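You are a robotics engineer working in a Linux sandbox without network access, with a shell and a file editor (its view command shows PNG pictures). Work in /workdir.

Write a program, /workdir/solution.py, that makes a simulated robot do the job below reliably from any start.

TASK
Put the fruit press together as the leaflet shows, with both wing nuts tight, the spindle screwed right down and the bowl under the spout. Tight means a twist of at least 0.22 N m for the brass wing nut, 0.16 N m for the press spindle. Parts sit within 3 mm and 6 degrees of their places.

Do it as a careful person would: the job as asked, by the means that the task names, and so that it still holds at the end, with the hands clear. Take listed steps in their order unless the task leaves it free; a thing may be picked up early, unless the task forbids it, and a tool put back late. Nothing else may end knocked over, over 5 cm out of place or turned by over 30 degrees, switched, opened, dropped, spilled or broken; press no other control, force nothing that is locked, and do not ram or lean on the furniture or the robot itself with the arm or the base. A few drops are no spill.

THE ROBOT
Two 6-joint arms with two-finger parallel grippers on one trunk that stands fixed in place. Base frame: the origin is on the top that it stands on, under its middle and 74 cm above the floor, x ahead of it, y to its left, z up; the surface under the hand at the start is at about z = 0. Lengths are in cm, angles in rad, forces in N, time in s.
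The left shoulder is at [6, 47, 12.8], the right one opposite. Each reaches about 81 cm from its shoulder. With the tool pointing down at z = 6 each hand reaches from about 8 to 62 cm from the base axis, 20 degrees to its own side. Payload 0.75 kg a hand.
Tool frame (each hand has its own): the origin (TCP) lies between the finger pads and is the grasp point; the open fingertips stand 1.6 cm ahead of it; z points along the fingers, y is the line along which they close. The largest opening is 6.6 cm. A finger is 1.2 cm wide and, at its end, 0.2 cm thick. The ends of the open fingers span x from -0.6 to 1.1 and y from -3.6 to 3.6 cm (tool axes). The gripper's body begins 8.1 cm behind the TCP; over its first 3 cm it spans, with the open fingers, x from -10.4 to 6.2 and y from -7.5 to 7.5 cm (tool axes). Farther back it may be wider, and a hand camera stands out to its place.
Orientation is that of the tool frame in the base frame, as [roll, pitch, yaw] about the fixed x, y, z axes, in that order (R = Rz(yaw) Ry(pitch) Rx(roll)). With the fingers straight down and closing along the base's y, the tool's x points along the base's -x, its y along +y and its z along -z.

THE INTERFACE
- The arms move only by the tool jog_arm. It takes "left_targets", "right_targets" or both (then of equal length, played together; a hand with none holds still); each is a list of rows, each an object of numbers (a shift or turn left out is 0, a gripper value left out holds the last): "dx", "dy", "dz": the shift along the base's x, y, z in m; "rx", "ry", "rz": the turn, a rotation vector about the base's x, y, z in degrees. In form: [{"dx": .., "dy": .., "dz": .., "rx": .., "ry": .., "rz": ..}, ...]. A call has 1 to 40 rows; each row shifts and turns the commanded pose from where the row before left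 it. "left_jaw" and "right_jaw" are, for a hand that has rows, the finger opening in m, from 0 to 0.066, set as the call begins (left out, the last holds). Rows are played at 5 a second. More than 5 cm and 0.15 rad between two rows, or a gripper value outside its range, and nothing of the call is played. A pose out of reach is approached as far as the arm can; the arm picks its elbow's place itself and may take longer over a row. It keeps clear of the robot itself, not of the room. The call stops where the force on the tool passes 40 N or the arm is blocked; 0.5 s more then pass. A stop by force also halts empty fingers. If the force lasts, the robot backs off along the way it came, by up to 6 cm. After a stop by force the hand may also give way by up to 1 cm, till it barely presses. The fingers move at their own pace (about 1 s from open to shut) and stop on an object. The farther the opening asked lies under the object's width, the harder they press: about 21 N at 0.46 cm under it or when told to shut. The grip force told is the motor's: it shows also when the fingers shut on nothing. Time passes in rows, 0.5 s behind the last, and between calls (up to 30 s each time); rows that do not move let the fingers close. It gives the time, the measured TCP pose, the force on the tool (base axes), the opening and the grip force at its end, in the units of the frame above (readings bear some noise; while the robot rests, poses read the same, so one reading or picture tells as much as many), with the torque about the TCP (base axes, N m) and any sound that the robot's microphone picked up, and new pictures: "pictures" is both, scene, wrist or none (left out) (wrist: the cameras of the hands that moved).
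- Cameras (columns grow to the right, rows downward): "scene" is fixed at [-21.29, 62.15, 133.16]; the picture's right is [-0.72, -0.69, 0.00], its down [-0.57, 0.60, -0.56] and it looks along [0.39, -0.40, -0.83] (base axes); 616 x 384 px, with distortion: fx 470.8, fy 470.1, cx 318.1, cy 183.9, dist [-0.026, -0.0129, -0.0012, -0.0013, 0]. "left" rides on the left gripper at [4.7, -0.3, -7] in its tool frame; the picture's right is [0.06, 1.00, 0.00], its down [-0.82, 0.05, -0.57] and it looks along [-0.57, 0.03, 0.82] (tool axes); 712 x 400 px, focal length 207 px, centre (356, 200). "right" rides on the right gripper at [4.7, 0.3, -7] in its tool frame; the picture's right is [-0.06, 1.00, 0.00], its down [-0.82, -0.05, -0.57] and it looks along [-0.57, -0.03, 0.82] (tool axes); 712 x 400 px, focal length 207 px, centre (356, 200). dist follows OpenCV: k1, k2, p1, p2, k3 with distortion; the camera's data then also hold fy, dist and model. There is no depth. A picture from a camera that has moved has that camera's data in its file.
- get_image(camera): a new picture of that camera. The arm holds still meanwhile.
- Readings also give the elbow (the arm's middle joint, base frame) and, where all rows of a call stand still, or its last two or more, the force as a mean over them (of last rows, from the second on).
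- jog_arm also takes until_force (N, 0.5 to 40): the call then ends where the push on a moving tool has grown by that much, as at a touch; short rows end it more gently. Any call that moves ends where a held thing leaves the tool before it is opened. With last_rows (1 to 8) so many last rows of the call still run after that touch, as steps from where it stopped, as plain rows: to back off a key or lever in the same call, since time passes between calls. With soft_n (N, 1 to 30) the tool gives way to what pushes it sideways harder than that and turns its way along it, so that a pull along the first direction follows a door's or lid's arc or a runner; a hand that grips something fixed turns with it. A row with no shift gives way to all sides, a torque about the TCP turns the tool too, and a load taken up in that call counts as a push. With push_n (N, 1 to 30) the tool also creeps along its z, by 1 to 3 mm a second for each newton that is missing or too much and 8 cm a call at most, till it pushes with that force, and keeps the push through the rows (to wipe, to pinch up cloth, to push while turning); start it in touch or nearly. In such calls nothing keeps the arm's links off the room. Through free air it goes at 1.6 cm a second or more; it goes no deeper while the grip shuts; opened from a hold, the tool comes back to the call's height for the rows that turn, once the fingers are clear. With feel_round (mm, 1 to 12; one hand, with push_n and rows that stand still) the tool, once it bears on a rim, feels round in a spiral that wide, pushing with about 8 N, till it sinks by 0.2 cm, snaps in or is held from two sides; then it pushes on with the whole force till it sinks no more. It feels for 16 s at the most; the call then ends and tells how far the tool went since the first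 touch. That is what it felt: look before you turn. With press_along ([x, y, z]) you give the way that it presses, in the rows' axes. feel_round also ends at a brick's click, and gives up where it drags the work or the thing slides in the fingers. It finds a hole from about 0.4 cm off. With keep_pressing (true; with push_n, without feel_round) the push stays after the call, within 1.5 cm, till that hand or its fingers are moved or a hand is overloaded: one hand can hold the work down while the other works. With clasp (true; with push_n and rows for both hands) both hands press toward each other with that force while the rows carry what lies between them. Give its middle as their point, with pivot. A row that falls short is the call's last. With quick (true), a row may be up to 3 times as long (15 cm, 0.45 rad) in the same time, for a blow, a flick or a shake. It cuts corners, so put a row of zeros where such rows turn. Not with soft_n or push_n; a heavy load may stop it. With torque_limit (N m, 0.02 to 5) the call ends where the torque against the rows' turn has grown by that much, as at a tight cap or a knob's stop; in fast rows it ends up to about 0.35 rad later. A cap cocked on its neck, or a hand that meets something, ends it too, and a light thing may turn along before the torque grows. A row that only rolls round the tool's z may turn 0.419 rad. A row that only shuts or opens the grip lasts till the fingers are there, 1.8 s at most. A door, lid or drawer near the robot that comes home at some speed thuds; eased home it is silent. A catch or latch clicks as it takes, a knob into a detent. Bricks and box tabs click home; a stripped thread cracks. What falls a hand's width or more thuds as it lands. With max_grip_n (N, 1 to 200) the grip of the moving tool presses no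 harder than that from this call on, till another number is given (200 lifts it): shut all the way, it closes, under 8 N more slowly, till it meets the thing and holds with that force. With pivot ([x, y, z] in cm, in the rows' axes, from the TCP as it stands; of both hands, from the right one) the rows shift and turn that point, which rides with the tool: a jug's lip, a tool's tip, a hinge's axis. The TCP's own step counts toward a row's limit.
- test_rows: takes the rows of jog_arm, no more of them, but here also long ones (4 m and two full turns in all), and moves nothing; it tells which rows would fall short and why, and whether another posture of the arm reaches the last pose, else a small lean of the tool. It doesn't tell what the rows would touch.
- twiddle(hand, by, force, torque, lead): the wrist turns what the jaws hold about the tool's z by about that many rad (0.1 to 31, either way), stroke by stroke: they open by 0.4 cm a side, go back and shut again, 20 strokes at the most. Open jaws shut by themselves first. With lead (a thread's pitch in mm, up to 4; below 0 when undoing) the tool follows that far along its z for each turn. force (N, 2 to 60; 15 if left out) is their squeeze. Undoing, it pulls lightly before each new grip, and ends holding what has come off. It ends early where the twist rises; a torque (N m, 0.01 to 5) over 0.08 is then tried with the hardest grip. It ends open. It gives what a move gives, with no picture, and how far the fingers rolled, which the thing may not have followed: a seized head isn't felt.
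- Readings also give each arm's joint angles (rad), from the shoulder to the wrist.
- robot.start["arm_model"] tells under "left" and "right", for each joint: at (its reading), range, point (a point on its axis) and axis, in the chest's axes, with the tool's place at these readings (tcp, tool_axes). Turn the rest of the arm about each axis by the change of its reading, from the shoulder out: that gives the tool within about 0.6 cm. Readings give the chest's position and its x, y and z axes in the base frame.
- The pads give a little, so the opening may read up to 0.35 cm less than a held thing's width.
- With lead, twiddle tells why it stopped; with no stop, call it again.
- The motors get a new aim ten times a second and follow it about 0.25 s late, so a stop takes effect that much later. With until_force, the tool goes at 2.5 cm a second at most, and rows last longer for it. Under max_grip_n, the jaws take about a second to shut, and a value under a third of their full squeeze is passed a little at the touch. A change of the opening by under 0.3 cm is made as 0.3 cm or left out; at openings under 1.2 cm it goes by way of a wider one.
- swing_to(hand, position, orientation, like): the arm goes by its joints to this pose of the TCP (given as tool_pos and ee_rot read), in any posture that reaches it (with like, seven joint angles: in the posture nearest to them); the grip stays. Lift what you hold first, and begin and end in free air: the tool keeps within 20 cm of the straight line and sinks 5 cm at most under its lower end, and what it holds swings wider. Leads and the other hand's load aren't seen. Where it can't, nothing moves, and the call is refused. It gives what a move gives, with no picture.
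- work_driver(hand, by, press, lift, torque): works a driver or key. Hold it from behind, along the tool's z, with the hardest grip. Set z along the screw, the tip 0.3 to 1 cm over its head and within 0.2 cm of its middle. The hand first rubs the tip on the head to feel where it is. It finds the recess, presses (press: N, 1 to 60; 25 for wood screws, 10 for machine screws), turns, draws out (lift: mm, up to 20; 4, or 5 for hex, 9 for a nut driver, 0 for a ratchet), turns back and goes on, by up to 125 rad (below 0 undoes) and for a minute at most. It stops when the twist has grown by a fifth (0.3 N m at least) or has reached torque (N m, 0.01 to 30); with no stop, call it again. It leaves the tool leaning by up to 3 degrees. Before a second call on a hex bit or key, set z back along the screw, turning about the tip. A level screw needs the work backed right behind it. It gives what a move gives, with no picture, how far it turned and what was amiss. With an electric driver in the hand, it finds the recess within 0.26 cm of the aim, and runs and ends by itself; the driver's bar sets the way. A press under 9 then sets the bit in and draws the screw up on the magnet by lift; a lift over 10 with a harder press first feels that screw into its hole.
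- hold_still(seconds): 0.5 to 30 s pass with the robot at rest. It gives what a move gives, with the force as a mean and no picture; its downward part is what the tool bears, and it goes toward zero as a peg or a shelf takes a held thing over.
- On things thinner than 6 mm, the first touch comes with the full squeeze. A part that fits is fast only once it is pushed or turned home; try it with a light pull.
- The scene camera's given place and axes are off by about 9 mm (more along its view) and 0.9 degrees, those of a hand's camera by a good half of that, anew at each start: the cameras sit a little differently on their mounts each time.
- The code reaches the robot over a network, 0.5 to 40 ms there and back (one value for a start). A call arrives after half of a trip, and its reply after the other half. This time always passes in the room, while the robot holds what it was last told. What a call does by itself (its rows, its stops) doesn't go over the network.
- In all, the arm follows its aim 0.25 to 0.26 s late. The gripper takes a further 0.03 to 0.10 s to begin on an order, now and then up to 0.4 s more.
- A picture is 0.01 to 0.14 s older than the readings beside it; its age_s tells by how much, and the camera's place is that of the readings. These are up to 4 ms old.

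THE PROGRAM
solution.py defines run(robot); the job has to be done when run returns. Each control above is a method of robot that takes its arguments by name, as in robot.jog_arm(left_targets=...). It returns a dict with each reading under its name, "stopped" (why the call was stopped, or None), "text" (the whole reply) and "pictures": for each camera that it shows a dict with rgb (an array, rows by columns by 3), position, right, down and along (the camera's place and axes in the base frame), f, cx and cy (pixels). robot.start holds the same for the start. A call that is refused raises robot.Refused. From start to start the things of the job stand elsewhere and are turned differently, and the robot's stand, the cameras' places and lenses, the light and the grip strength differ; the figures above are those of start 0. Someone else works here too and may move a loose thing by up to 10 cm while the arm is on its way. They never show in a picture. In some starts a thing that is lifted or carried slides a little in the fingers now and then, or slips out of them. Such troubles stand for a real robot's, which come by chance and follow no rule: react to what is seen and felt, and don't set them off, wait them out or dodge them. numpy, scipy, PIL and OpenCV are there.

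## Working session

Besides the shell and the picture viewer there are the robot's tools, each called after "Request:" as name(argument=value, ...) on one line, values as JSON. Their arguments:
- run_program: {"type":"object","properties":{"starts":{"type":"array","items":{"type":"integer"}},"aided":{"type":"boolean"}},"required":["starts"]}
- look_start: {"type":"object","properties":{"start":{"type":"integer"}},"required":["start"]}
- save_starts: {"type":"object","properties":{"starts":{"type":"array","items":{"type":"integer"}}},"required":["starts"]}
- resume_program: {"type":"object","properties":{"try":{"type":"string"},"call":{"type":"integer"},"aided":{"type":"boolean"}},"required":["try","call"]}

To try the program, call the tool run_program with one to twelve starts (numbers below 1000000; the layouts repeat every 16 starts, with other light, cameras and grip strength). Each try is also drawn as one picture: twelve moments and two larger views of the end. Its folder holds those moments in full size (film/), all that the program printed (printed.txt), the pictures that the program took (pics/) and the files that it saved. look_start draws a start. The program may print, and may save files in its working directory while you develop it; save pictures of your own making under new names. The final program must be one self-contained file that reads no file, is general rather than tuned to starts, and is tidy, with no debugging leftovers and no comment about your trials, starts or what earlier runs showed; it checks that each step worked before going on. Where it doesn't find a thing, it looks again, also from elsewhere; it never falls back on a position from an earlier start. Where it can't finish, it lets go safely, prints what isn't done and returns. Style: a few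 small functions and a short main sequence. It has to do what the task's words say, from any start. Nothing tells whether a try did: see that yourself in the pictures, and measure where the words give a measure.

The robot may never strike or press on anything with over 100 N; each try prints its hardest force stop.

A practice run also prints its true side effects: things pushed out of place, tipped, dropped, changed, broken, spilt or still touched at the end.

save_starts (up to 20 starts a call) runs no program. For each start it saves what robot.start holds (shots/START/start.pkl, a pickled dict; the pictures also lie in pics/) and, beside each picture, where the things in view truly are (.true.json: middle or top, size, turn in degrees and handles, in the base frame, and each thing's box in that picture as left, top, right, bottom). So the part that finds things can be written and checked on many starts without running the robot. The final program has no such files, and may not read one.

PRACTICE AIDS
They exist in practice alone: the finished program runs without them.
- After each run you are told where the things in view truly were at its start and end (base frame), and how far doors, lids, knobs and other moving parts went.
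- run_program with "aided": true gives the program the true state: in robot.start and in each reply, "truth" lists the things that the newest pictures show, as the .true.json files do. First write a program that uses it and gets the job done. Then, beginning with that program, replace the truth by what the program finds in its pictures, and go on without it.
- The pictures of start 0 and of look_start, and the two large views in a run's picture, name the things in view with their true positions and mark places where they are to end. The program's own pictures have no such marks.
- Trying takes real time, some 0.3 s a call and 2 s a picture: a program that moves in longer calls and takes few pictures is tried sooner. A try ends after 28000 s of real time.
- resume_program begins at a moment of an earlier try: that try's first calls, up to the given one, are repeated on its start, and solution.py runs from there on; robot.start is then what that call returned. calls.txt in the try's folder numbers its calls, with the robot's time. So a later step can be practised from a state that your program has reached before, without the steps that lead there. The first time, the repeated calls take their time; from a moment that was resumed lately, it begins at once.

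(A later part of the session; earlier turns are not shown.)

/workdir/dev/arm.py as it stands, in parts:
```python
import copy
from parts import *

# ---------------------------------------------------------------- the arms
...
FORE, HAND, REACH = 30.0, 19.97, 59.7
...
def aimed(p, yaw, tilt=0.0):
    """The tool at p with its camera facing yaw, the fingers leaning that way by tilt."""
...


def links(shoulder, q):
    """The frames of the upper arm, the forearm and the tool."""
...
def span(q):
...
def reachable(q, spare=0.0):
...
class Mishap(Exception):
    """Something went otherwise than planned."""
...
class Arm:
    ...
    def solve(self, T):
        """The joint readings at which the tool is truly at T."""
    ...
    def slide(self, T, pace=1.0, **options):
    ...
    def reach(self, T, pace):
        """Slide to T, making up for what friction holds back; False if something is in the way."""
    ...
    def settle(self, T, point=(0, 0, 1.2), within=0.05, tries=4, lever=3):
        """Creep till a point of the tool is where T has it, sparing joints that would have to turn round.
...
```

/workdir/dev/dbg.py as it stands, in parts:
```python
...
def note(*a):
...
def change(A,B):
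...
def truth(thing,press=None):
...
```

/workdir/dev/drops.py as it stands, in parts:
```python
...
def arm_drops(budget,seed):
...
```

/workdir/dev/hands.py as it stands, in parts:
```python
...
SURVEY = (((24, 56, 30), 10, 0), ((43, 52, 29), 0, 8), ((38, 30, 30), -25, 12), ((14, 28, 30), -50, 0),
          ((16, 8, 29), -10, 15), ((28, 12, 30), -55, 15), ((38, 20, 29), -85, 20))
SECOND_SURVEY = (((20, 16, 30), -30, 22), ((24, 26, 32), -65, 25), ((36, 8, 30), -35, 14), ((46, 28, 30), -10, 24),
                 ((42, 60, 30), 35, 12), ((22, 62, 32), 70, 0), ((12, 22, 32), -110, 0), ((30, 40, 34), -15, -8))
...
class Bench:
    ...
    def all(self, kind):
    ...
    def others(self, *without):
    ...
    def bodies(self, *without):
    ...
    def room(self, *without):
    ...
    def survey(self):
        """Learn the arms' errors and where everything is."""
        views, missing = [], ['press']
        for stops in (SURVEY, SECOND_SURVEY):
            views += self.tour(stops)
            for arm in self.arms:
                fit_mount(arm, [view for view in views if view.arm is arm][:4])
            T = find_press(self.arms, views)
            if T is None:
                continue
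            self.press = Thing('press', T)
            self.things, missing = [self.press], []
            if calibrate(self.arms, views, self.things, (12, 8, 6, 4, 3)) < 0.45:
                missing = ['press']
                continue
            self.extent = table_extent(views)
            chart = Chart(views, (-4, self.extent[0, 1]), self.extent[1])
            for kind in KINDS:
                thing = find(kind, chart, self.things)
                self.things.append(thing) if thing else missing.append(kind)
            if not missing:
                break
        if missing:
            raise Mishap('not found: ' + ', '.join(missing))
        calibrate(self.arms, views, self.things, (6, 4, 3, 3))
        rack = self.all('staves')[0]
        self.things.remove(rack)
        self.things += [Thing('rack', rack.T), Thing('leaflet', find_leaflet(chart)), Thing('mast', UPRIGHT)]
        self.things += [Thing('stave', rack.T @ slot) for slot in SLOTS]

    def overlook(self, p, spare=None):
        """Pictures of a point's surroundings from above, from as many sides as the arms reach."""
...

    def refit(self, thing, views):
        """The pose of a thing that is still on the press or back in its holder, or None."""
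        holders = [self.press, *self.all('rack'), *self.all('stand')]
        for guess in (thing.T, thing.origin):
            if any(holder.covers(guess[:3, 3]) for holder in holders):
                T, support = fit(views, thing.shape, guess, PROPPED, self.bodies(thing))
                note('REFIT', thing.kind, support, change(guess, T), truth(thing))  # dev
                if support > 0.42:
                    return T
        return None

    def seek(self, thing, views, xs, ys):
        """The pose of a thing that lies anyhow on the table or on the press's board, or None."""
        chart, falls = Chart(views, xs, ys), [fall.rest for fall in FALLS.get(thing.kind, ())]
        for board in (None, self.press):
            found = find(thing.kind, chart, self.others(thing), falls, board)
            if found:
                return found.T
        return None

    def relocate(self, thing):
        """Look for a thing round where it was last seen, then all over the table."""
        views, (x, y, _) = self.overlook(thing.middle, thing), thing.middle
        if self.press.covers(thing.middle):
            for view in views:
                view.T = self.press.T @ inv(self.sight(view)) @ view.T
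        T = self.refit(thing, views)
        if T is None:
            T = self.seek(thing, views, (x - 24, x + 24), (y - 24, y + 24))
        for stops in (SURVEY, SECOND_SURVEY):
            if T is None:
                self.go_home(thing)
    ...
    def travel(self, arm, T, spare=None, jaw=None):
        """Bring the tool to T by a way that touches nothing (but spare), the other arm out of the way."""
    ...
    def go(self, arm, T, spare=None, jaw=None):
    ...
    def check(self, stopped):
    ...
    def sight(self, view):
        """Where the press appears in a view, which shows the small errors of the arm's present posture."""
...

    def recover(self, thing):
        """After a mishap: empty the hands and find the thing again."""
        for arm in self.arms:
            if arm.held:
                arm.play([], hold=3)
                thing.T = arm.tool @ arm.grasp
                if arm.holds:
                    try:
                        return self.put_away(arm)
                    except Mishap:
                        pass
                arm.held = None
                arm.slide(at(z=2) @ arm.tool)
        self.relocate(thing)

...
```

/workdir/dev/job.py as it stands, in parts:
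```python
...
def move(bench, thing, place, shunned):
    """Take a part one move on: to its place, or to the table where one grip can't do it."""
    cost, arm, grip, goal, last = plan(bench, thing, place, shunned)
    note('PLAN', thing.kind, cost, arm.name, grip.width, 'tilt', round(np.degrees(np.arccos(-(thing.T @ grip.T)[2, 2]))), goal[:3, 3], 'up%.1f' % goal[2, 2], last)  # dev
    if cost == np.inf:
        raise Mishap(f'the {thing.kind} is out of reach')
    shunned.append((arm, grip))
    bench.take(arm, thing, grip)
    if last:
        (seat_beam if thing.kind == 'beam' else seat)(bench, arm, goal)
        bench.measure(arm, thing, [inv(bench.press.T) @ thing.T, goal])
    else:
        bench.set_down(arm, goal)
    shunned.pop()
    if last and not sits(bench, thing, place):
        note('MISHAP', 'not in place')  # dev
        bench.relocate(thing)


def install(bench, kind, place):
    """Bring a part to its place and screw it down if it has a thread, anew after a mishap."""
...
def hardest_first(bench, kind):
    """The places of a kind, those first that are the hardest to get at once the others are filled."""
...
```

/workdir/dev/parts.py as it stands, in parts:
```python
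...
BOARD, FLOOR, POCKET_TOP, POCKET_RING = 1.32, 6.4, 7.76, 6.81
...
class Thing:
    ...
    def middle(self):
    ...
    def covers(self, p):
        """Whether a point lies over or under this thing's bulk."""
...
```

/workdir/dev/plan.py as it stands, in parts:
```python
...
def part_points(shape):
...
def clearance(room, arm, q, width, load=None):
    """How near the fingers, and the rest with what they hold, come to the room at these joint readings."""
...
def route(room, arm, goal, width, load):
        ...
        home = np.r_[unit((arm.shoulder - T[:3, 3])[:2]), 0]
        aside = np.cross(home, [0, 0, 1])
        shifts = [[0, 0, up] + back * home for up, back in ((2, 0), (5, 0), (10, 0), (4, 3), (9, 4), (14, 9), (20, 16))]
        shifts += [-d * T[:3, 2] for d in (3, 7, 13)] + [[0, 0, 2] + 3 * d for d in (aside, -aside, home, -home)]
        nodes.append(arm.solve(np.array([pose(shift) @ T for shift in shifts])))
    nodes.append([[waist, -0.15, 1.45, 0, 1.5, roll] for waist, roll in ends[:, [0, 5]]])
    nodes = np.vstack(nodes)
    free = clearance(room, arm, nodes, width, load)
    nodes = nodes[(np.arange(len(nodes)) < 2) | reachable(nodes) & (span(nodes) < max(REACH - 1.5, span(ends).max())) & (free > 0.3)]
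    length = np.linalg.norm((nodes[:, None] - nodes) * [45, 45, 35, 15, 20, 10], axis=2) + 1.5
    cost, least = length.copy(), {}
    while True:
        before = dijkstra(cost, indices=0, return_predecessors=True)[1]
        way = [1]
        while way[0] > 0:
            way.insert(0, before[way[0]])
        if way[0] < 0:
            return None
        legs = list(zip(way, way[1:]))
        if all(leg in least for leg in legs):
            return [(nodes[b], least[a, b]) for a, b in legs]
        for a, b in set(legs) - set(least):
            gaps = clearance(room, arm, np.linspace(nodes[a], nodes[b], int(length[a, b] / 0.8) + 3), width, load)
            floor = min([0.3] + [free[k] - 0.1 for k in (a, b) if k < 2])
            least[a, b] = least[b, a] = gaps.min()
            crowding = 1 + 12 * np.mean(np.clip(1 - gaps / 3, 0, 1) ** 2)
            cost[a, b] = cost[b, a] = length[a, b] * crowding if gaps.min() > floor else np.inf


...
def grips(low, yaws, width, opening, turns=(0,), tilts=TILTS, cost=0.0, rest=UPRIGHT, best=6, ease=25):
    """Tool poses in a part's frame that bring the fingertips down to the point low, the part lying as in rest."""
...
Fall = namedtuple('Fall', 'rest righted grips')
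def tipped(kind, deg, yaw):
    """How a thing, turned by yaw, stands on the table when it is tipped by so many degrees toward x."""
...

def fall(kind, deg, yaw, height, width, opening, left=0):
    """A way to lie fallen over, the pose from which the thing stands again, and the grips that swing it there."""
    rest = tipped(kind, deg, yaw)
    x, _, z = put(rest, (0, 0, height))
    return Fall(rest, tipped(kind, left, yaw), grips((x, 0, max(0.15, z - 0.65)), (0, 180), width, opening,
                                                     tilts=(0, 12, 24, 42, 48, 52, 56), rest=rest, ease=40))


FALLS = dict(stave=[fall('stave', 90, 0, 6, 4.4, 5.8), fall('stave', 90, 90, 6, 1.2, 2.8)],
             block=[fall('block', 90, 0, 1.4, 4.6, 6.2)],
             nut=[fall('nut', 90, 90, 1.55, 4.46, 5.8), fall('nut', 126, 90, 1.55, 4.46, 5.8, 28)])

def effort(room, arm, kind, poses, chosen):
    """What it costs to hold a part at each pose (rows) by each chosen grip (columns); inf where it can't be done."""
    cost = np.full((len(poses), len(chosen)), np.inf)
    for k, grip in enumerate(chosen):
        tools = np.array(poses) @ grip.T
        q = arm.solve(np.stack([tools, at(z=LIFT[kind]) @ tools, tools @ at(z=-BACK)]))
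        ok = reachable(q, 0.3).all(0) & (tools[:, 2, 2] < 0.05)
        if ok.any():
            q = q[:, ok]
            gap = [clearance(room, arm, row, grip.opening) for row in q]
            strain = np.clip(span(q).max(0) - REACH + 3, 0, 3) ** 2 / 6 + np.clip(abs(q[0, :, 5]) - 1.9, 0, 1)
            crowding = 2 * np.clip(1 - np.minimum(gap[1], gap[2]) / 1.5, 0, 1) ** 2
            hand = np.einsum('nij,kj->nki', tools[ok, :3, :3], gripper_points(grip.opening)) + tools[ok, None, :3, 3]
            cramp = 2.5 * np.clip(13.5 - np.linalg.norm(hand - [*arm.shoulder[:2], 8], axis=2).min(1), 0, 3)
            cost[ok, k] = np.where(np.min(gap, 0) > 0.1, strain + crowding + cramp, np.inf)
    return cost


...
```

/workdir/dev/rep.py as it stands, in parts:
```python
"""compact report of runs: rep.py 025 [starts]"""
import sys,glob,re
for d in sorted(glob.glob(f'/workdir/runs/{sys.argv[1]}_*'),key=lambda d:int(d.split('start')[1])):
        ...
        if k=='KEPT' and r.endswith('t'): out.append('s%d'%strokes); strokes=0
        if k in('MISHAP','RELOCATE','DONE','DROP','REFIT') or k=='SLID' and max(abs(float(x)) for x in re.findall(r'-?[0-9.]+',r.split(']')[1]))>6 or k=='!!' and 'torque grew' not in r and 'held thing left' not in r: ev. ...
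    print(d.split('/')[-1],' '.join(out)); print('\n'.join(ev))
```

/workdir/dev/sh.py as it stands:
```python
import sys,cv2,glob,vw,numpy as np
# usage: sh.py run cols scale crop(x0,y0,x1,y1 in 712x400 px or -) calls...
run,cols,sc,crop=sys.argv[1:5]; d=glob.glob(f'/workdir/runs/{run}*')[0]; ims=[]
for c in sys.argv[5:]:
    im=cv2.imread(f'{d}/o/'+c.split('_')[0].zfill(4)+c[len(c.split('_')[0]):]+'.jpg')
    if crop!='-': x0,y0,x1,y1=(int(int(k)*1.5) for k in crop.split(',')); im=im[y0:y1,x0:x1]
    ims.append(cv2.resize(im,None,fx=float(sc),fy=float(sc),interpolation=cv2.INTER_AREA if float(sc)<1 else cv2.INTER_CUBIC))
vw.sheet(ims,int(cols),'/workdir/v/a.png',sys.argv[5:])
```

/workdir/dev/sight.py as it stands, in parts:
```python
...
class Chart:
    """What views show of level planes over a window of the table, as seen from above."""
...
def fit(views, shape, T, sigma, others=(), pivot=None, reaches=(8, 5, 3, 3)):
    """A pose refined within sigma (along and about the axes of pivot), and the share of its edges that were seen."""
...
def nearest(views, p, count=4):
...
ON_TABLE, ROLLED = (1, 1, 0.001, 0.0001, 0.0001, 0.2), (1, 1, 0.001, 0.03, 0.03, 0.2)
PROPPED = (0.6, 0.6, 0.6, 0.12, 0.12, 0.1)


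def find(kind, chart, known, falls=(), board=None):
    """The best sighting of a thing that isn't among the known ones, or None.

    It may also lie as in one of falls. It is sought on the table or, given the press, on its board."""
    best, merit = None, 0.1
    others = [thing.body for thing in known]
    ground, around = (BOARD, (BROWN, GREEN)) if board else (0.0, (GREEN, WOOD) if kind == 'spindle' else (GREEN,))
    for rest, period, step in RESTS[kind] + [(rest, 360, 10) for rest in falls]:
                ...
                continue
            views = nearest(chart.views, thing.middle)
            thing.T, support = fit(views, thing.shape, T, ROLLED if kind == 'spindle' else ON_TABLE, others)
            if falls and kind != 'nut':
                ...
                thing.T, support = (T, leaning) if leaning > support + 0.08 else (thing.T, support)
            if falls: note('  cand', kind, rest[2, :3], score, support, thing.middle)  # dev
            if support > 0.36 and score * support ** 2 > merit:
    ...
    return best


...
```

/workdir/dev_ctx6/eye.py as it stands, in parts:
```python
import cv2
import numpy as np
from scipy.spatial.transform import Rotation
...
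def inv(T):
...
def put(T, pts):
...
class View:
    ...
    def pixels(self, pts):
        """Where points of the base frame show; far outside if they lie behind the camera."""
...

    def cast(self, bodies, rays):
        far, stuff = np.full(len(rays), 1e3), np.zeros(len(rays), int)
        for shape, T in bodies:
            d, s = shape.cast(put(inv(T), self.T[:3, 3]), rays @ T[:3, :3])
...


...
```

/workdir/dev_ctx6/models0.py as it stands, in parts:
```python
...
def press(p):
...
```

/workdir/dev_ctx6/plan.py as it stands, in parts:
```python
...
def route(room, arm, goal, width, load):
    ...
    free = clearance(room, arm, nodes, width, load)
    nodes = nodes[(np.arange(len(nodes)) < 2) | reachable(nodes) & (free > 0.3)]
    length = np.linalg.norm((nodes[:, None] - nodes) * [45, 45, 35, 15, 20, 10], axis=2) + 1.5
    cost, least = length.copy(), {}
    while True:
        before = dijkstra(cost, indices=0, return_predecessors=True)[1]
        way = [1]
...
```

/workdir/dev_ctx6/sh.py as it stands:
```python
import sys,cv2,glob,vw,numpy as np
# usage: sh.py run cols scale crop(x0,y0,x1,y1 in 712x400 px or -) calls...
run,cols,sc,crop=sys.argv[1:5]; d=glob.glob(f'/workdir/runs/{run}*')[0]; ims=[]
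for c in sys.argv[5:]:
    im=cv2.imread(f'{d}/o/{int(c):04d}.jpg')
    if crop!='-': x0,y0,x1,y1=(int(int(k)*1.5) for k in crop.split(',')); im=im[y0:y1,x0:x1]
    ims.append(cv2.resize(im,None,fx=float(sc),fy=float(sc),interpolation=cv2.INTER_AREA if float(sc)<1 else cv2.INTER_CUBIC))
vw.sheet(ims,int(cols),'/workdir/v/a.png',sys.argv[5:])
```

```bash
cd /workdir; python dev/rep.py 033; grep cand runs/033*/notes.txt | cut -c1-100 | head -30; tail -5 runs/033*/notes.txt | cut -c1-200
```

```text
033_start6 blL48 r0 L8(2) stL16w L32(3) L0 L8 L8 L8 L10 l0w l42w L8 L8 L8
   127 block DROP block [ 24.85 -19.9 8.13]
   127 block MISHAP dropped for practice T [ 22.5 -18.6 1.2] y101 t0 f0.0
   136 block RELOCATE block [ 22.93 -18.34 1.21] t0 T [ 22.5 -18.6 1.2] y101 t0 f0.0
   306 stave SLID [0.47 0.63 0.63 0.55] [-0.1 0.1 8.8 -0.9 0.3 -0. ] hang -4.5 t1
   361 stave !! '' None ['heard: thud']
   362 stave DROP stave [37.13 27.21 18.15]
   362 stave MISHAP dropped for practice T [41.3 31.7 4.6] y-95 t0 f0.6
   368 stave REFIT stave 0.59 [-1.7 -2.2 -2.2 -5.9 0. -0.9] T [43.6 16.3 10.4] y-112 t0 f6.4
   368 stave RELOCATE stave [41.65 36.28 4.36] t5 T [41.3 31.7 4.6] y-95 t0 f0.6
   372 stave MISHAP the stave is not where it was T [41.3 31.7 4.6] y-95 t0 f0.6
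   376 stave REFIT stave 0.36 [-6.5 -1.6 0.1 4. 5.1 1.1] T [41.3 31.7 4.6] y-95 t0 f0.6
   376 stave REFIT stave 0.4 [-3.1 -2. 2.1 1.6 -0.4 2.3] T [41.3 31.7 4.6] y-95 t0 f0.6
   376 stave RELOCATE stave [29.43 36.56 0.6 ] t89 T [29.3 36.3 0.6] y57 t90 f0.0
[136]   cand block [0. 0. 1.] 0.96 0.7 [ 22.93 -18.34   1.21]
[136]   cand block [-1.  0.  0.] 0.51 0.51 [ 21.96 -18.58   0.11]
[376]   cand stave [0. 0. 1.] 0.59 0.61 [37.97 31.93  4.24]
[376]   cand stave [0. 0. 1.] 0.44 0.44 [38.64 36.14  4.34]
[376]   cand stave [0. 0. 1.] 0.39 0.46 [38.98 39.16  4.08]
[376]   cand stave [-1.  0.  0.] 0.93 0.68 [29.43 36.56  0.6 ]
[376]   cand stave [-1.  0.  0.] 0.48 0.29 [32.37 34.78  0.6 ]
[492] lower 0.8 [ 0.4 -0.5  7.6  0.2  0.1 -0.2] [ 1.4 -0.3  1.2] T [-2.5  6.2 11.2] y-67 t0 f7.1
[493] lower -0.15 [ 0.6 -0.8  0.  -0.1 -0.1 -0.1] [-0.1 -1.2  9.8] T [-2.6  6.2 10.4] y-67 t0 f6.4
[496] press 0.53 [-0.2  1.   0.2 -0.1  0.  -0. ]
[496] measure stave 0.64 [-2.65  6.3   6.48] 112.52 0.61 T [-2.6  6.2 10.4] y-67 t0 f6.4
[496] KEPT stave7
```

```bash
cd /workdir/dev; python - <<'EOF'
def sub(f, a, b, n=1):
    s=open(f).read(); assert s.count(a)>=1, (f,a); assert n==0 or s.count(a)==n, (f,a,s.count(a)); open(f,'w').write(s.replace(a,b))
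def between(f, a, b, new):
    s=open(f).read(); i=s.index(a); j=s.index(b,i) if b else len(s); open(f,'w').write(s[:i]+new+s[j:])
sub('eye.py', "import cv2\n", "import copy\nimport cv2\n")
sub('arm.py', "import copy\n", "")
sub('eye.py', """    def cast(self, bodies, rays):
        far, stuff = np.full(len(rays), 1e3), np.zeros(len(rays), int)
        for shape, T in bodies:""", """    def without(self, bodies, above):
        \"\"\"A copy that is blind to those solids of the bodies that stand higher than a level.\"\"\"
        view = copy.copy(self)
        view.blind = self.blind.copy()
        for corners in (put(T, s['corners']) for shape, T in bodies for s in shape.solids):
            if corners[:, 2].max() > above and put(inv(self.T), corners)[:, 2].min() > 1:
                cv2.fillConvexPoly(view.blind, cv2.convexHull(np.rint(self.pixels(corners)).astype(np.int32)), 1)
        return view

    def cast(self, bodies, rays):
        far, stuff = np.full(len(rays), 1e3), np.zeros(len(rays), int)
        for shape, T in bodies:""")
between('hands.py', "    def refit(self, thing, views):", "        for stops in (SURVEY, SECOND_SURVEY):\n            if T is None:\n                self.go_home", '''    def refit(self, thing, views):
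        """The pose of a thing that is still on the press or back in its holder, or None."""
        for holder, guess, play in [(self.press, thing.T, PROPPED), (self.all('rack')[0], thing.origin, IN_SLOT),
                                    (self.all('stand')[0], thing.origin, ROLLED)]:
            if holder.covers(guess[:3, 3]):
                T, support = fit(views, thing.shape, guess, play, self.bodies(thing))
                note('REFIT', thing.kind, support, change(guess, T), truth(thing))  # dev
                if support > 0.42:
                    return T
        return None

    def seek(self, thing, views, xs, ys):
        """The pose of a thing that lies anyhow on the table or on the press's board, or None."""
        falls = [fall.rest for fall in FALLS.get(thing.kind, ())]
        for board, level in ((None, 0), (self.press, BOARD)):
            chart = Chart([view.without(self.bodies(thing), level + 0.3) for view in views], xs, ys)
            found = find(thing.kind, chart, self.others(thing), falls, board)
            if found:
                return found.T
        return None

    def relocate(self, thing):
        """Look for a thing round where it was last seen, then all over the table."""
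        views, (x, y, _) = self.overlook(thing.middle, thing), thing.middle
        if self.press.covers(thing.middle):
            for view in views:
                view.T = self.press.T @ inv(self.sight(view)) @ view.T
        T = self.seek(thing, views, (x - 24, x + 24), (y - 24, y + 24))
        if T is None:
            T = self.refit(thing, views)
''')
sub('sight.py', "PROPPED = (0.6, 0.6, 0.6, 0.12, 0.12, 0.1)\n", "IN_SLOT, PROPPED = (0.1, 0.1, 0.03, 0.01, 0.01, 0.01), (0.6, 0.6, 0.6, 0.12, 0.12, 0.1)\n")
sub('sight.py', "            if falls: note(", "            if falls or board: note(")
sub('sight.py', """            views = nearest(chart.views, thing.middle)
""", """            views = nearest(chart.views, thing.middle)
""")
EOF
python -c "import job"
cat > exp.py <<'EOF'
import exp_full, drops
def run(robot):
    drops.arm_drops(dict(block=2,stave=3,nut=4,plate=1,bowl=1,beam=1,spindle=1),int(abs(robot.start['left_tool_pos'][0])*100))
    exp_full.run(robot)
EOF
```

```text
(no output)
```

Request:
run_program(starts=[11,12,13], aided=true)

```text
start 11: the program ran to its end; ended at 1075 s after 536 calls; force stops 0; side effects: none; picture: runs/034_start11/film.png
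truly, at the start (base frame, cm): press stave middle [33.3, 35.3, 4.6], turned -87.0 degrees; press stave middle [33.5, 31.3, 4.6], turned -87.0 degrees; press stave middle [33.7, 27.3, 4.6], turned -87.0 degrees; press stave middle [33.9, 23.3, 4.6], turned -87.0 degrees; press stave middle [39.9, 35.6, 4.6], turned -87.0 degrees; press stave middle [40.1, 31.6, 4.6], turned -87.0 degrees; press stave middle [40.3, 27.6, 4.6], turned -87.0 degrees; press stave middle [40.5, 23.6, 4.6], turned -87.0 degrees; press hoop middle [42.8, 53.8, 0.9], turned -172.0 degrees; drain grid middle [8.7, 21.8, 0.8], turned -171.0 degrees; pressing plate middle [33.0, -16.1, 1.9], turned -144.0 degrees; packing block middle [39.7, -32.3, 1.2], turned -95.0 degrees; cross beam middle [45.9, -25.8, 1.1], turned -89.0 degrees; cider bowl middle [13.9, -20.7, 1.7], turned -84.0 degrees; brass wing nut middle [21.6, -28.1, 1.1], turned -15.0 degrees; brass wing nut middle [17.5, -37.5, 1.1], turned -132.0 degrees
truly, at the end (base frame, cm): 
FAIL 537 stave Mishap('the stave could not be put in its place')

start 12: the program ran to its end; ended at 547 s after 290 calls; force stops 0; side effects: stave is still touched; picture: runs/034_start12/film.png
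truly, at the start (base frame, cm): press stave middle [33.1, 32.3, 4.6], turned -86.0 degrees; press stave middle [33.4, 28.4, 4.6], turned -86.0 degrees; press stave middle [33.7, 24.4, 4.6], turned -86.0 degrees; press stave middle [33.9, 20.4, 4.6], turned -86.0 degrees; press stave middle [39.7, 32.8, 4.6], turned -86.0 degrees; press stave middle [40.0, 28.8, 4.6], turned -86.0 degrees; press stave middle [40.2, 24.8, 4.6], turned -86.0 degrees; press stave middle [40.5, 20.8, 4.6], turned -86.0 degrees; press hoop middle [57.3, 35.6, 0.9], turned -93.0 degrees; drain grid middle [34.0, 44.0, 0.8], turned 103.0 degrees; pressing plate middle [39.4, -27.9, 1.9], turned -86.0 degrees; packing block middle [21.3, -22.9, 1.2], turned -167.0 degrees; cross beam middle [50.4, -32.1, 1.1], turned -87.0 degrees; cider bowl middle [13.5, -27.4, 1.7], turned 105.0 degrees; brass wing nut middle [25.0, -34.3, 1.1], turned 95.0 degrees; brass wing nut middle [22.3, -44.8, 1.1], turned 25.0 degrees
truly, at the end (base frame, cm): press stave middle [33.1, 32.3, 4.6], turned -86.0 degrees; press stave middle [33.4, 28.4, 4.6], turned -86.0 degrees; press stave middle [16.6, 0.8, 6.9], turned -166.0 degrees; press stave middle [47.3, 2.6, 10.4], turned -157.0 degrees; press stave middle [43.7, 6.3, 10.4], turned -112.0 degrees; press stave middle [43.6, -6.3, 10.4], turned -67.0 degrees; press hoop middle [57.3, 35.6, 0.9], turned -93.0 degrees; pressing plate middle [41.0, 0.0, 9.9], turned 38.0 degrees; packing block middle [41.0, 0.1, 13.0], turned -90.0 degrees; cross beam middle [50.4, -32.1, 1.1], turned -87.0 degrees; cider bowl middle [13.5, -27.4, 1.7], turned 105.0 degrees; brass wing nut middle [25.0, -34.3, 1.1], turned 95.0 degrees; brass wing nut middle [22.3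, -44.8, 1.1], turned 25.0 degrees; press spindle middle [32.0, -46.0, 1.1], turned -90.0 degrees; stave holder middle [36.8, 26.6, 1.1], turned -86.0 degrees
FAIL 291 stave TypeError("'NoneType' object is not iterable")

start 13: the program ran to its end; ended at 513 s after 267 calls; force stops 0; side effects: none; picture: runs/034_start13/film.png
truly, at the start (base frame, cm): press stave middle [42.1, 40.6, 4.6], turned -119.0 degrees; press stave middle [40.1, 37.1, 4.6], turned -119.0 degrees; press stave middle [38.1, 33.6, 4.6], turned -119.0 degrees; press stave middle [36.2, 30.1, 4.6], turned -119.0 degrees; press stave middle [47.8, 37.4, 4.6], turned -119.0 degrees; press stave middle [45.9, 33.9, 4.6], turned -119.0 degrees; press stave middle [43.9, 30.4, 4.6], turned -119.0 degrees; press stave middle [41.9, 26.9, 4.6], turned -119.0 degrees; press hoop middle [47.6, 56.7, 0.9], turned 171.0 degrees; drain grid middle [25.0, 58.7, 0.8], turned 137.0 degrees; pressing plate middle [54.5, 10.4, 1.9], turned 13.0 degrees; packing block middle [10.8, -23.3, 1.2], turned 42.0 degrees; cross beam middle [39.7, -24.5, 1.1], turned -87.0 degrees; cider bowl middle [7.6, -8.6, 1.7], turned -169.0 degrees; brass wing nut middle [17.8, -27.7, 1.1], turned -72.0 degrees; brass wing nut middle [21.0, -51.7, 1.1], turned -162.0 degrees
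truly, at the end (base frame, cm): press stave middle [42.1, 40.6, 4.6], turned -119.0 degrees; press stave middle [40.1, 37.1, 4.6], turned -119.0 degrees; press stave middle [38.1, 33.6, 4.6], turned -119.0 degrees; press stave middle [36.2, 30.2, 4.6], turned -119.0 degrees; press stave middle [47.8, 37.4, 4.6], turned -119.0 degrees; press stave middle [45.9, 33.9, 4.6], turned -119.0 degrees; press stave middle [43.9, 30.4, 4.6], turned -119.0 degrees; press stave middle [35.3, 26.5, 2.2], turned -116.0 degrees; press hoop middle [47.6, 56.7, 0.9], turned 171.0 degrees; drain grid middle [31.1, 4.9, 7.2], turned 89.0 degrees; pressing plate middle [31.0, 5.0, 9.9], turned 14.0 degrees; packing block middle [31.1, 5.1, 13.0], turned 0.0 degrees; cross beam middle [39.7, -24.5, 1.1], turned -87.0 degrees; cider bowl middle [7.6, -8.6, 1.7], turned -169.0 degrees; brass wing nut middle [17.8, -27.7, 1.1], turned -72.0 degrees; brass wing nut middle [21.0, -51.7, 1.1], turned -162.0 degrees
FAIL 268 stave Mishap('the stave could not be put in its place')
```

```bash
cd /workdir; python dev/rep.py 034 | grep -v "dropped for practice\|heard: thud"
```

```text
034_start11 grL8(3) plR16 R16 blR24 R24 R24 R24 stL16w L16w l0w l42w L16w(4) L24(2) L16 L0 l0w l17w l17w l16w l17w l16w l17w l17w l17w l16w l17w l16w l16w
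   77 plate DROP plate [ 30.98 -17.34 9.36]
   87 plate RELOCATE plate [ 31.73 -16.83 1.9 ] t0 T [ 32.2 -16.2 1.9] y-144 t0 f0.0
   117 block MISHAP the block is not where it was T [ 37.8 -26.6 1.2] y-97 t0 f0.0
   121 block RELOCATE block [ 37.12 -27.28 1.21] t0 T [ 37.8 -26.6 1.2] y-97 t0 f0.0
   137 block DROP block [ 37.14 -17.15 14.69]
   149 block RELOCATE block [ 37.56 -25.27 1.21] t0 T [ 38.2 -24.7 1.2] y-91 t0 f0.0
   164 block DROP block [ 36.28 -15.79 17.91]
   176 block RELOCATE block [ 38.8 -22.7 1.21] t0 T [ 39.4 -22. 1.2] y-106 t0 f0.0
   223 stave DROP stave [44.84 40.49 25.17]
   229 stave RELOCATE stave [57.19 36.17 4. ] t0 
   245 stave DROP stave [53.67 26.17 7.74]
   251 stave RELOCATE stave [48.55 36.6 0.6 ] t90 T [48.5 37.3 0.6] y-113 t90 f0.0
   424 stave SLID [0.48 0.49 0.48 0.41] [-0.5 -0.2 -6.7 -0.4 0.5 0.3] 
   427 stave DROP stave [27.74 22.52 29.4 ]
   433 stave RELOCATE stave [23.13 21.28 0.6 ] t89 
   433 stave MISHAP the stave is out of reach 
   440 stave RELOCATE stave [22.95 21.17 1.23] t89 
   440 stave MISHAP the stave is out of reach 
   448 stave RELOCATE stave [22.97 21.15 1.25] t89 
   448 stave MISHAP the stave is out of reach 
   456 stave RELOCATE stave [22.96 21.19 1.23] t89 
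   456 stave MISHAP the stave is out of reach 
   464 stave RELOCATE stave [22.95 21.17 1.25] t89 
   464 stave MISHAP the stave is out of reach 
   472 stave RELOCATE stave [22.98 21.19 1.2 ] t89 
   472 stave MISHAP the stave is out of reach 
   480 stave RELOCATE stave [22.96 21.15 1.26] t89 
   480 stave MISHAP the stave is out of reach 
   488 stave RELOCATE stave [22.94 21.15 1.27] t89 
   488 stave MISHAP the stave is out of reach 
   496 stave RELOCATE stave [22.95 21.19 1.23] t89 
   496 stave MISHAP the stave is out of reach 
   504 stave RELOCATE stave [22.97 21.19 1.21] t89 
   504 stave MISHAP the stave is out of reach 
   512 stave RELOCATE stave [22.95 21.17 1.25] t89 
   512 stave MISHAP the stave is out of reach 
   520 stave RELOCATE stave [22.96 21.15 1.26] t89 
   520 stave MISHAP the stave is out of reach 
   528 stave RELOCATE stave [22.96 21.19 1.23] t89 
   528 stave MISHAP the stave is out of reach 
   536 stave RELOCATE stave [22.96 21.16 1.24] t89 
034_start12 grL16(2) plR16 R16(3) blR24(2) stL24 L16 L32w l8 R24 R24
   63 plate DROP plate [ 36.05 -23.56 16.21]
   69 plate RELOCATE plate [ 36.49 -25.07 1.9 ] t0 T [ 36.6 -24.6 1.9] y-85 t0 f0.0
   262 stave DROP stave [20.58 0.41 13.8 ]
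   274 stave RELOCATE stave [16.56 0.33 4. ] t0 T [16.5 0.5 4. ] y-166 t0 f0.0
034_start13 grL8(3) plL16 L16 blR16 R16 R16(2) stL16w l0 l0 l0 l0 l0 l0 l0 l0 l0 l0 l0 l0 l0
   71 plate DROP plate [52.91 11.41 8.5 ]
   77 plate RELOCATE plate [53.48 11.23 1.9 ] t0 T [53.2 10.7 1.9] y14 t0 f0.0
   124 block DROP block [ 17.79 -11.24 11.17]
   134 block RELOCATE block [ 15.81 -15.7 1.21] t0 T [ 15.3 -16. 1.2] y32 t0 f0.0
   151 block DROP block [ 17.7 -12.43 9.34]
   161 block RELOCATE block [ 15.32 -15.54 1.21] t0 T [ 14.8 -15.8 1.2] y33 t0 f0.0
   209 stave DROP stave [40.2 22.62 15.84]
   215 stave RELOCATE stave [35.5 26.9 2.2] t90 T [35.3 26.5 2.2] y-116 t90 f0.0
   215 stave MISHAP the stave is out of reach T [35.3 26.5 2.2] y-116 t90 f0.0
   219 stave RELOCATE stave [35.56 26.84 2.2 ] t90 T [35.3 26.5 2.2] y-116 t90 f0.0
   219 stave MISHAP the stave is out of reach T [35.3 26.5 2.2] y-116 t90 f0.0
   223 stave RELOCATE stave [35.55 26.86 2.2 ] t90 T [35.3 26.5 2.2] y-116 t90 f0.0
   223 stave MISHAP the stave is out of reach T [35.3 26.5 2.2] y-116 t90 f0.0
   227 stave RELOCATE stave [35.57 26.87 2.2 ] t90 T [35.3 26.5 2.2] y-116 t90 f0.0
   227 stave MISHAP the stave is out of reach T [35.3 26.5 2.2] y-116 t90 f0.0
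   231 stave RELOCATE stave [35.49 26.86 2.2 ] t90 T [35.3 26.5 2.2] y-116 t90 f0.0
   231 stave MISHAP the stave is out of reach T [35.3 26.5 2.2] y-116 t90 f0.0
   235 stave RELOCATE stave [35.52 26.83 2.2 ] t90 T [35.3 26.5 2.2] y-116 t90 f0.0
   235 stave MISHAP the stave is out of reach T [35.3 26.5 2.2] y-116 t90 f0.0
   239 stave RELOCATE stave [35.53 26.84 2.2 ] t90 T [35.3 26.5 2.2] y-116 t90 f0.0
   239 stave MISHAP the stave is out of reach T [35.3 26.5 2.2] y-116 t90 f0.0
   243 stave RELOCATE stave [35.55 26.85 2.2 ] t90 T [35.3 26.5 2.2] y-116 t90 f0.0
   243 stave MISHAP the stave is out of reach T [35.3 26.5 2.2] y-116 t90 f0.0
   247 stave RELOCATE stave [35.52 26.83 2.2 ] t90 T [35.3 26.5 2.2] y-116 t90 f0.0
   247 stave MISHAP the stave is out of reach T [35.3 26.5 2.2] y-116 t90 f0.0
   251 stave RELOCATE stave [35.52 26.85 2.2 ] t90 T [35.3 26.5 2.2] y-116 t90 f0.0
   251 stave MISHAP the stave is out of reach T [35.3 26.5 2.2] y-116 t90 f0.0
   255 stave RELOCATE stave [35.52 26.85 2.2 ] t90 T [35.3 26.5 2.2] y-116 t90 f0.0
   255 stave MISHAP the stave is out of reach T [35.3 26.5 2.2] y-116 t90 f0.0
   259 stave RELOCATE stave [35.53 26.86 2.2 ] t90 T [35.3 26.5 2.2] y-116 t90 f0.0
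   259 stave MISHAP the stave is out of reach T [35.3 26.5 2.2] y-116 t90 f0.0
   263 stave RELOCATE stave [35.53 26.83 2.2 ] t90 T [35.3 26.5 2.2] y-116 t90 f0.0
   263 stave MISHAP the stave is out of reach T [35.3 26.5 2.2] y-116 t90 f0.0
   267 stave RELOCATE stave [35.49 26.84 2.2 ] t90 T [35.3 26.5 2.2] y-116 t90 f0.0
```

```bash
cd /workdir; python - <<'EOF'
s=open('dev/rep.py').read()
s=s.replace("print('\\n'.join(ev))","print('\\n'.join(ev[:int(os.environ.get('N',16))]))").replace("import sys,","import os,sys,")
s=s.replace("        if k in('MISHAP'","        if 'for practice' in r or 'thud' in r: continue\n        if k in('MISHAP'")
open('dev/rep.py','w').write(s)
EOF
tail -22 runs/034_start12/notes.txt | cut -c1-170 | grep -v "^ *[\^~]*$" | head -20; awk -F'[][]' '$2>=433 && $2<=440' runs/034_start11/notes.txt | cut -c1-130; python dev/sh.py 034_start11 2 0.8 156,40,556,330 440_0 440_1; cp v/a.png v/b.png;  python dev/sh.py 034_start13 2 0.8 156,40,556,330 215_0 215_1; python -c "
import cv2,numpy as np
cv2.imwrite('/workdir/v/a.png',np.vstack([cv2.imread('/workdir/v/b.png'),cv2.imread('/workdir/v/a.png')]))"
```

```text
  File "/workdir/dev/job.py", line 125, in move
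    (seat_beam if thing.kind == 'beam' else seat)(bench, arm, goal)
  File "/workdir/dev/job.py", line 36, in seat
    bench.travel(arm, bench.press.T @ above @ inv(arm.grasp))
  File "/workdir/dev/hands.py", line 145, in travel
    self.go(arm, T, spare, jaw)
  File "/workdir/dev/drops.py", line 10, in dropping
    starts=[arm.q]+[q for q,_ in legs]
TypeError: 'NoneType' object is not iterable
[290] t: 547.4
left_tool_pos: [23.15, 49.6, 29.99]
left_ee_rot: [3.105, -0.029, -3.141]
left_force: [0.4, -1.1, 0.7]
left_mean force: [1.0, -0.42, -0.03]
left_ft_torque: [0.02, 0.02, -0.03]
left_gripper_width: 6.58
left_finger_force: 0.0
left_joint angles: [-0.103, -0.56, 0.0, 1.841, -0.042, 1.887, -0.117
[433]   cand stave [0. 0. 1.] 0.59 0.12 [24.85 25.52  4.  ]
[433]   cand stave [0. 0. 1.] 0.42 0.19 [20.27 23.25  4.  ]
[433]   cand stave [0. 0. 1.] 0.35 0.09 [22.96 25.78  4.  ]
[433]   cand stave [0. 0. 1.] 0.32 0.12 [26.51 23.92  4.  ]
[433]   cand stave [0. 0. 1.] 0.26 0.3 [22.3  22.98  4.  ]
[433]   cand stave [0. 0. 1.] 0.22 0.12 [18.81 21.94  4.  ]
[433]   cand stave [-1.  0.  0.] 0.57 0.54 [23.13 21.28  0.6 ]
[433]   cand stave [-1.  0.  0.] 0.37 0.59 [23.   21.26  1.47]
[433]   cand stave [-1.  0.  0.] 0.26 0.15 [21.6  23.23  0.6 ]
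[433]   cand stave [-1.  0.  0.] 0.25 0.13 [25.04 22.74  0.6 ]
[433]   cand stave [-1.  0.  0.] 0.21 0.39 [24.8  19.36  0.6 ]
[433]   cand stave [-1.  0.  0.] 0.2 0.09 [18.21 23.33  0.6 ]
[433]   cand stave [-0.  1.  0.] 0.47 0.33 [23.42 22.82  2.2 ]
[433]   cand stave [-0.  1.  0.] 0.39 0.11 [19.94 21.72  2.2 ]
[433]   cand stave [-0.  1.  0.] 0.28 0.15 [20.62 24.51  2.2 ]
[433]   cand stave [-0.  1.  0.] 0.25 0.22 [25.81 22.42  2.2 ]
[433]   cand stave [-0.  1.  0.] 0.23 0.16 [18.87 20.28  2.2 ]
[433]   cand stave [-0.  1.  0.] 0.22 0.1 [17.99 23.73  2.2 ]
[433] RELOCATE stave [23.13 21.28  0.6 ] t89 
[433] PLAN stave inf left 4.4 tilt 0 [22.5  30.   -0.12] up1.0 False
[433] MISHAP the stave is out of reach 
[433] travel left [3.1] 8
[435] travel left [3.1] 8
[437] travel left [3.1] 13
[438] travel right [3.1] 18
[440]   cand stave [0. 0. 1.] 0.58 0.09 [24.54 25.23  4.  ]
[440]   cand stave [0. 0. 1.] 0.37 0.17 [18.69 21.79  4.71]
[440]   cand stave [0. 0. 1.] 0.34 0.18 [21.56 22.91  4.  ]
[440]   cand stave [0. 0. 1.] 0.3 0.05 [20.69 25.92  4.  ]
[440]   cand stave [0. 0. 1.] 0.24 0.07 [26.85 23.    4.  ]
[440]   cand stave [0. 0. 1.] 0.24 0.0 [11.16  0.59  4.  ]
[440]   cand stave [-1.  0.  0.] 0.56 0.64 [22.95 21.17  1.23]
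[440]   cand stave [-1.  0.  0.] 0.35 0.64 [22.94 21.17  1.22]
[440]   cand stave [-1.  0.  0.] 0.25 0.23 [21.57 23.17  1.27]
[440]   cand stave [-1.  0.  0.] 0.24 0.14 [25.01 23.69  0.6 ]
[440]   cand stave [-0.  1.  0.] 0.38 0.42 [23.08 22.47 -0.92]
[440]   cand stave [-0.  1.  0.] 0.33 0.25 [20.11 19.99  2.2 ]
[440]   cand stave [-0.  1.  0.] 0.29 0.15 [20.36 23.59  2.2 ]
[440] RELOCATE stave [22.95 21.17  1.23] t89 
[440] PLAN stave inf left 4.4 tilt 17 [22.5  30.   -0.12] up1.0 False
[440] MISHAP the stave is out of reach 
[440] travel right [3.1] 18
```

View /workdir/v/a.png

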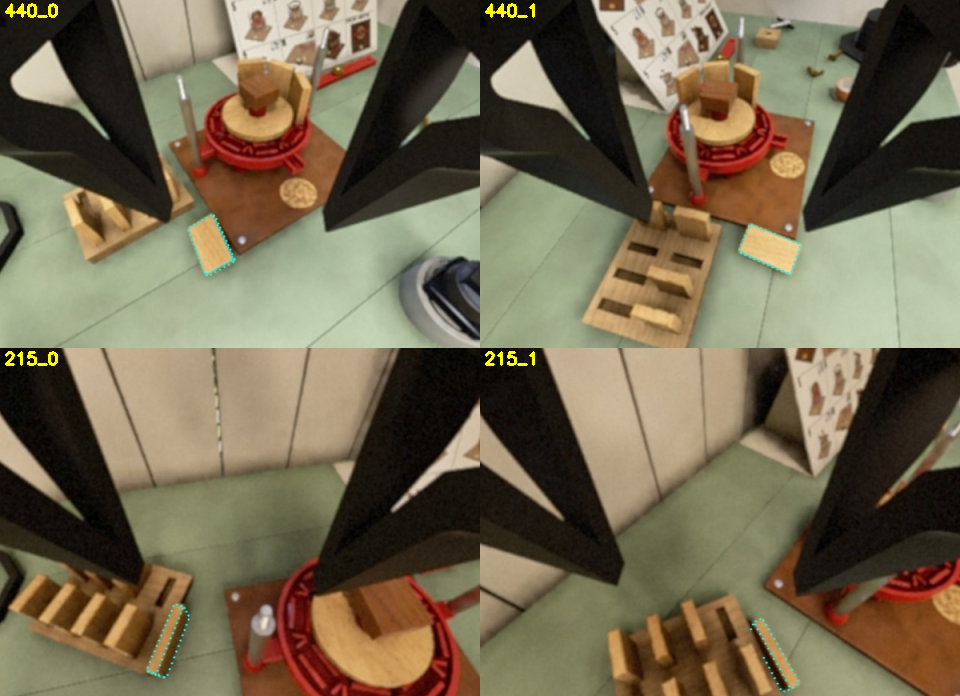

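```bash
cd /workdir/dev; python - <<'EOF'
def sub(f, a, b, n=1):
    s=open(f).read(); assert s.count(a)>=1, (f,a); assert n==0 or s.count(a)==n, (f,a,s.count(a)); open(f,'w').write(s.replace(a,b))
def between(f, a, b, new):
    s=open(f).read(); i=s.index(a); j=s.index(b,i) if b else len(s); open(f,'w').write(s[:i]+new+s[j:])
between('sight.py', "            views = nearest(chart.views, thing.middle)\n", "            if falls or board: note(", """            play = ROLLED if kind == 'spindle' else ON_TABLE
            thing.T, support = fit(nearest(chart.views, thing.middle), thing.shape, T, play, others)
""")
sub('sight.py', "if falls or board: note(", "if (falls or board) and support > .3: note(")
between('plan.py', "def fall(kind, deg", "def effort(", '''def fall(kind, deg, yaw, heights, width, opening, left=0):
    """A way to lie fallen over, the pose from which the thing stands again, and its grips at heights along it.

    The steep grips at the first height swing it up; the others only carry it."""
    rest = tipped(kind, deg, yaw)
    z = max(0.15, put(rest, SHAPES[kind].corners)[:, 2].max() - 1.8)
    found = [grips((put(rest, (0, 0, height))[0], 0, z), (0, 180), width, opening, rest=rest, ease=40, cost=0.3 * k,
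                   tilts=(0, 12, 24) + (42, 48, 52, 56) * (k == 0)) for k, height in enumerate(heights)]
    return Fall(rest, tipped(kind, left, yaw), sum(found, []))


FALLS = dict(stave=[fall('stave', 90, 0, (6, 4, 1.5, 7.2), 4.4, 5.6), fall('stave', 90, 90, (6, 4, 1, 7.2), 1.2, 2.6)],
             block=[fall('block', 90, 0, [1.4], 4.6, 6)],
             nut=[fall('nut', 90, 90, [1.55], 4.46, 5.7), fall('nut', 126, 90, [1.55], 4.46, 5.7, 28)])


''')
sub('plan.py', """    nodes = nodes[(np.arange(len(nodes)) < 2) | reachable(nodes) & (span(nodes) < max(REACH - 1.5, span(ends).max())) & (free > 0.3)]
    length = np.linalg.norm((nodes[:, None] - nodes) * [45, 45, 35, 15, 20, 10], axis=2) + 1.5
    cost, least = length.copy(), {}
""", """    nodes = nodes[(np.arange(len(nodes)) < 2) | reachable(nodes) & (free > 0.3)]
    length = np.linalg.norm((nodes[:, None] - nodes) * [45, 45, 35, 15, 20, 10], axis=2) + 1.5
    stretch = 40 * np.clip(span(nodes) - REACH + 1.5, 0, 2)
    cost, least = length + stretch + stretch[:, None], {}
""")
sub('plan.py', "            cost[a, b] = cost[b, a] = length[a, b] * crowding if gaps.min() > floor else np.inf", "            cost[a, b] = cost[b, a] = cost[a, b] + length[a, b] * crowding if gaps.min() > floor else np.inf")
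sub('plan.py', "crowding = 1 + 12 * np.mean", "crowding = 12 * np.mean")
open('plan.py','a').write('''

def shoves(room, arms, thing):
    """Ways to push a thing over the table with the shut fingers: the room it gains, the arm and the tool's poses."""
    pts = put(thing.T, part_points(thing.shape))
    ground = pts[:, 2].min()
    free = cv2.distanceTransform((room.layers[..., 0] < ground + 0.4).astype(np.uint8), cv2.DIST_L2, 5) * room.CELL
    for heading in range(0, 360, 15):
        way = put(at(yaw=heading), (1, 0, 0))
        i, j = np.rint(((pts + np.arange(8)[:, None, None] * way)[..., :2] - room.CORNER) / room.CELL).astype(int).T
        gaps = free[i, j].min(0)
        behind = thing.middle + way * (((pts - thing.middle) @ way).min() - 1.1)
        for arm, yaw in itertools.product(arms, range(0, 360, 30)):
            tools = [aimed((*(behind + on * way)[:2], ground + up), yaw) for on, up in ((0, 6), (0, 2.1), (4, 2.1), (8, 2.1))]
            q = arm.solve(np.array(tools))
            if (gaps[2:] > 0).all() and reachable(q, 0.5).all() and clearance(room, arm, q, 0).min() > 0.25:
                yield min(gaps[-1], 8) - 0.1 * np.linalg.norm(thing.middle + 7 * way - (25, 0, 0)) - 0.2 * abs(q[0, 5]), arm, tools
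''')
sub('hands.py', """    def recover(self, thing):""", '''    def shove(self, thing):
        """Push a thing that can't be grasped where it lies into the open."""
        _, arm, tools = max(shoves(self.room(thing), self.arms, thing), key=lambda way: way[0], default=(0, None, None))
        if not arm or self.press.covers(thing.middle) and thing.middle[2] > FLOOR:
            raise Mishap(f'the {thing.kind} is out of reach')
        note('SHOVE', arm.name, tools[1][:3, 3], tools[-1][:3, 3])  # dev
        self.travel(arm, tools[0], jaw=0)
        arm.settle(tools[0], within=0.1)
        if arm.reach(tools[1], 0.6):
            arm.slide(tools[-1], 0.6)
        self.check(arm.slide(at(z=4) @ arm.tool))
        self.relocate(thing)

    def recover(self, thing):''')
sub('job.py', """        raise Mishap(f'the {thing.kind} is out of reach')
""", """        return bench.shove(thing)
""")
sub('drops.py', "            starts=[arm.q]", "            if not legs: return go(self,arm,T,spare,jaw)\n            starts=[arm.q]")
sub('rep.py', "'DROP',", "'DROP','SHOVE',")
EOF
cat > exp.py <<'EOF'
import exp_full, drops, glob, json
from job import *
CASES={536:('034_start11','stave3',(23,21)),267:('034_start13','block0',(35.5,26.9))}
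def run(robot):
    n=536 if robot.start['t']>900 else 267
    name,ck,xy=CASES[n]
    def before(b):
        b.link.robot.base=n
        for a in b.arms: a.aim=links(a.shoulder,a.q)[2]
        old=[l for l in open(f'/workdir/runs/{name}/notes.txt')]
        th=min((t for t in b.all('stave') if not t.placed),key=lambda t:np.linalg.norm(t.middle[:2]-ORIG[n]))
        th.T=at(*xy); b.relocate(th)
        install.__globals__['FORCE']=th
        for t in b.all('stave'):
            if t is not th and not t.placed: t.placed=True
        place=[p for p in hardest_first(b,'stave') if not any(np.linalg.norm((b.press.T@p[0]-t.T)[:2,3])<1.5 for t in b.all('stave'))][0]
        install(b,'stave',place); raise SystemError('ok')
    exp_full.run(robot,f'/workdir/runs/{name}/{ck}.pkl','stave',before)
ORIG={536:(0,0),267:(41.9,26.9)}
EOF
grep -E "KEPT|PLAN" ../runs/034_start11/notes.txt | awk -F'[][]' '$2>330 && $2<434' | cut -c1-80; python lg.py 034_start11 418 421 | cut -c1-90
```

```text
[343] KEPT stave0
[343] PLAN stave 5.45 left 1.2 tilt 24 [ 6.29 -2.61  6.4 ] up1.0 True
[381] KEPT stave1
[381] PLAN stave 4.33 left 1.2 tilt 16 [-2.61 -6.29  6.4 ] up1.0 True
[410] KEPT stave2
[410] PLAN stave 4.11 left 1.2 tilt 0 [2.61 6.29 6.4 ] up1.0 True
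[433] PLAN stave inf left 4.4 tilt 0 [22.5  30.   -0.12] up1.0 False
418 773.8 l 3 [-0.32  0.09 -0.54] None [33.56, 26.88, 8.1] [1.0, -0.6, 0.1] [0.0, -0.03, 0
419 774.9 l 3 [0.09 0.1  0.  ] None [33.54, 26.93, 8.0] [2.1, 0.3, 1.6] [-0.02, 0.05, 0.01
420 776.0 l 3 [0.21 0.04 0.  ] None [33.6, 26.8, 7.98] [0.0, -0.4, 1.0] [0.04, 0.01, 0.01]
421 777.2 l 1 [0 0 0] 0.0 [33.59, 26.8, 7.97] [-1.7, 0.1, 2.6] [-0.01, -0.09, 0.0] 1.09 32
```

```bash
cd /workdir/dev; sed -i "s/536:('034_start11','stave3'/433:('034_start11','stave2'/; s/267/215/g; s/n=536 if robot.start\['t'\]>900/n=433 if robot.start['t']>700/; s/536:(0,0)/433:(33.7,27.3)/" exp.py; python -c "import exp"
```

```text
(no output)
```

Request:
resume_program(try="034_start11", call=433, aided=true)

```text
start 11: the program ran to its end; ended at 1000 s after 100 calls; force stops 0; side effects: none; picture: runs/035_start11/film.png
truly, at the start (base frame, cm): press stave middle [33.3, 35.3, 4.6], turned -87.0 degrees; press stave middle [33.5, 31.3, 4.6], turned -87.0 degrees; press stave middle [33.7, 27.3, 4.6], turned -87.0 degrees; press stave middle [33.9, 23.3, 4.6], turned -87.0 degrees; press stave middle [39.9, 35.6, 4.6], turned -87.0 degrees; press stave middle [40.1, 31.6, 4.6], turned -87.0 degrees; press stave middle [40.3, 27.6, 4.6], turned -87.0 degrees; press stave middle [40.5, 23.6, 4.6], turned -87.0 degrees; press hoop middle [42.8, 53.8, 0.9], turned -172.0 degrees; drain grid middle [8.7, 21.8, 0.8], turned -171.0 degrees; pressing plate middle [33.0, -16.1, 1.9], turned -144.0 degrees; packing block middle [39.7, -32.3, 1.2], turned -95.0 degrees; cross beam middle [45.9, -25.8, 1.1], turned -89.0 degrees; cider bowl middle [13.9, -20.7, 1.7], turned -84.0 degrees;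 brass wing nut middle [21.6, -28.1, 1.1], turned -15.0 degrees; brass wing nut middle [17.5, -37.5, 1.1], turned -132.0 degrees
truly, at the end (base frame, cm): 
FAIL 101 survey SystemError('ok')
```

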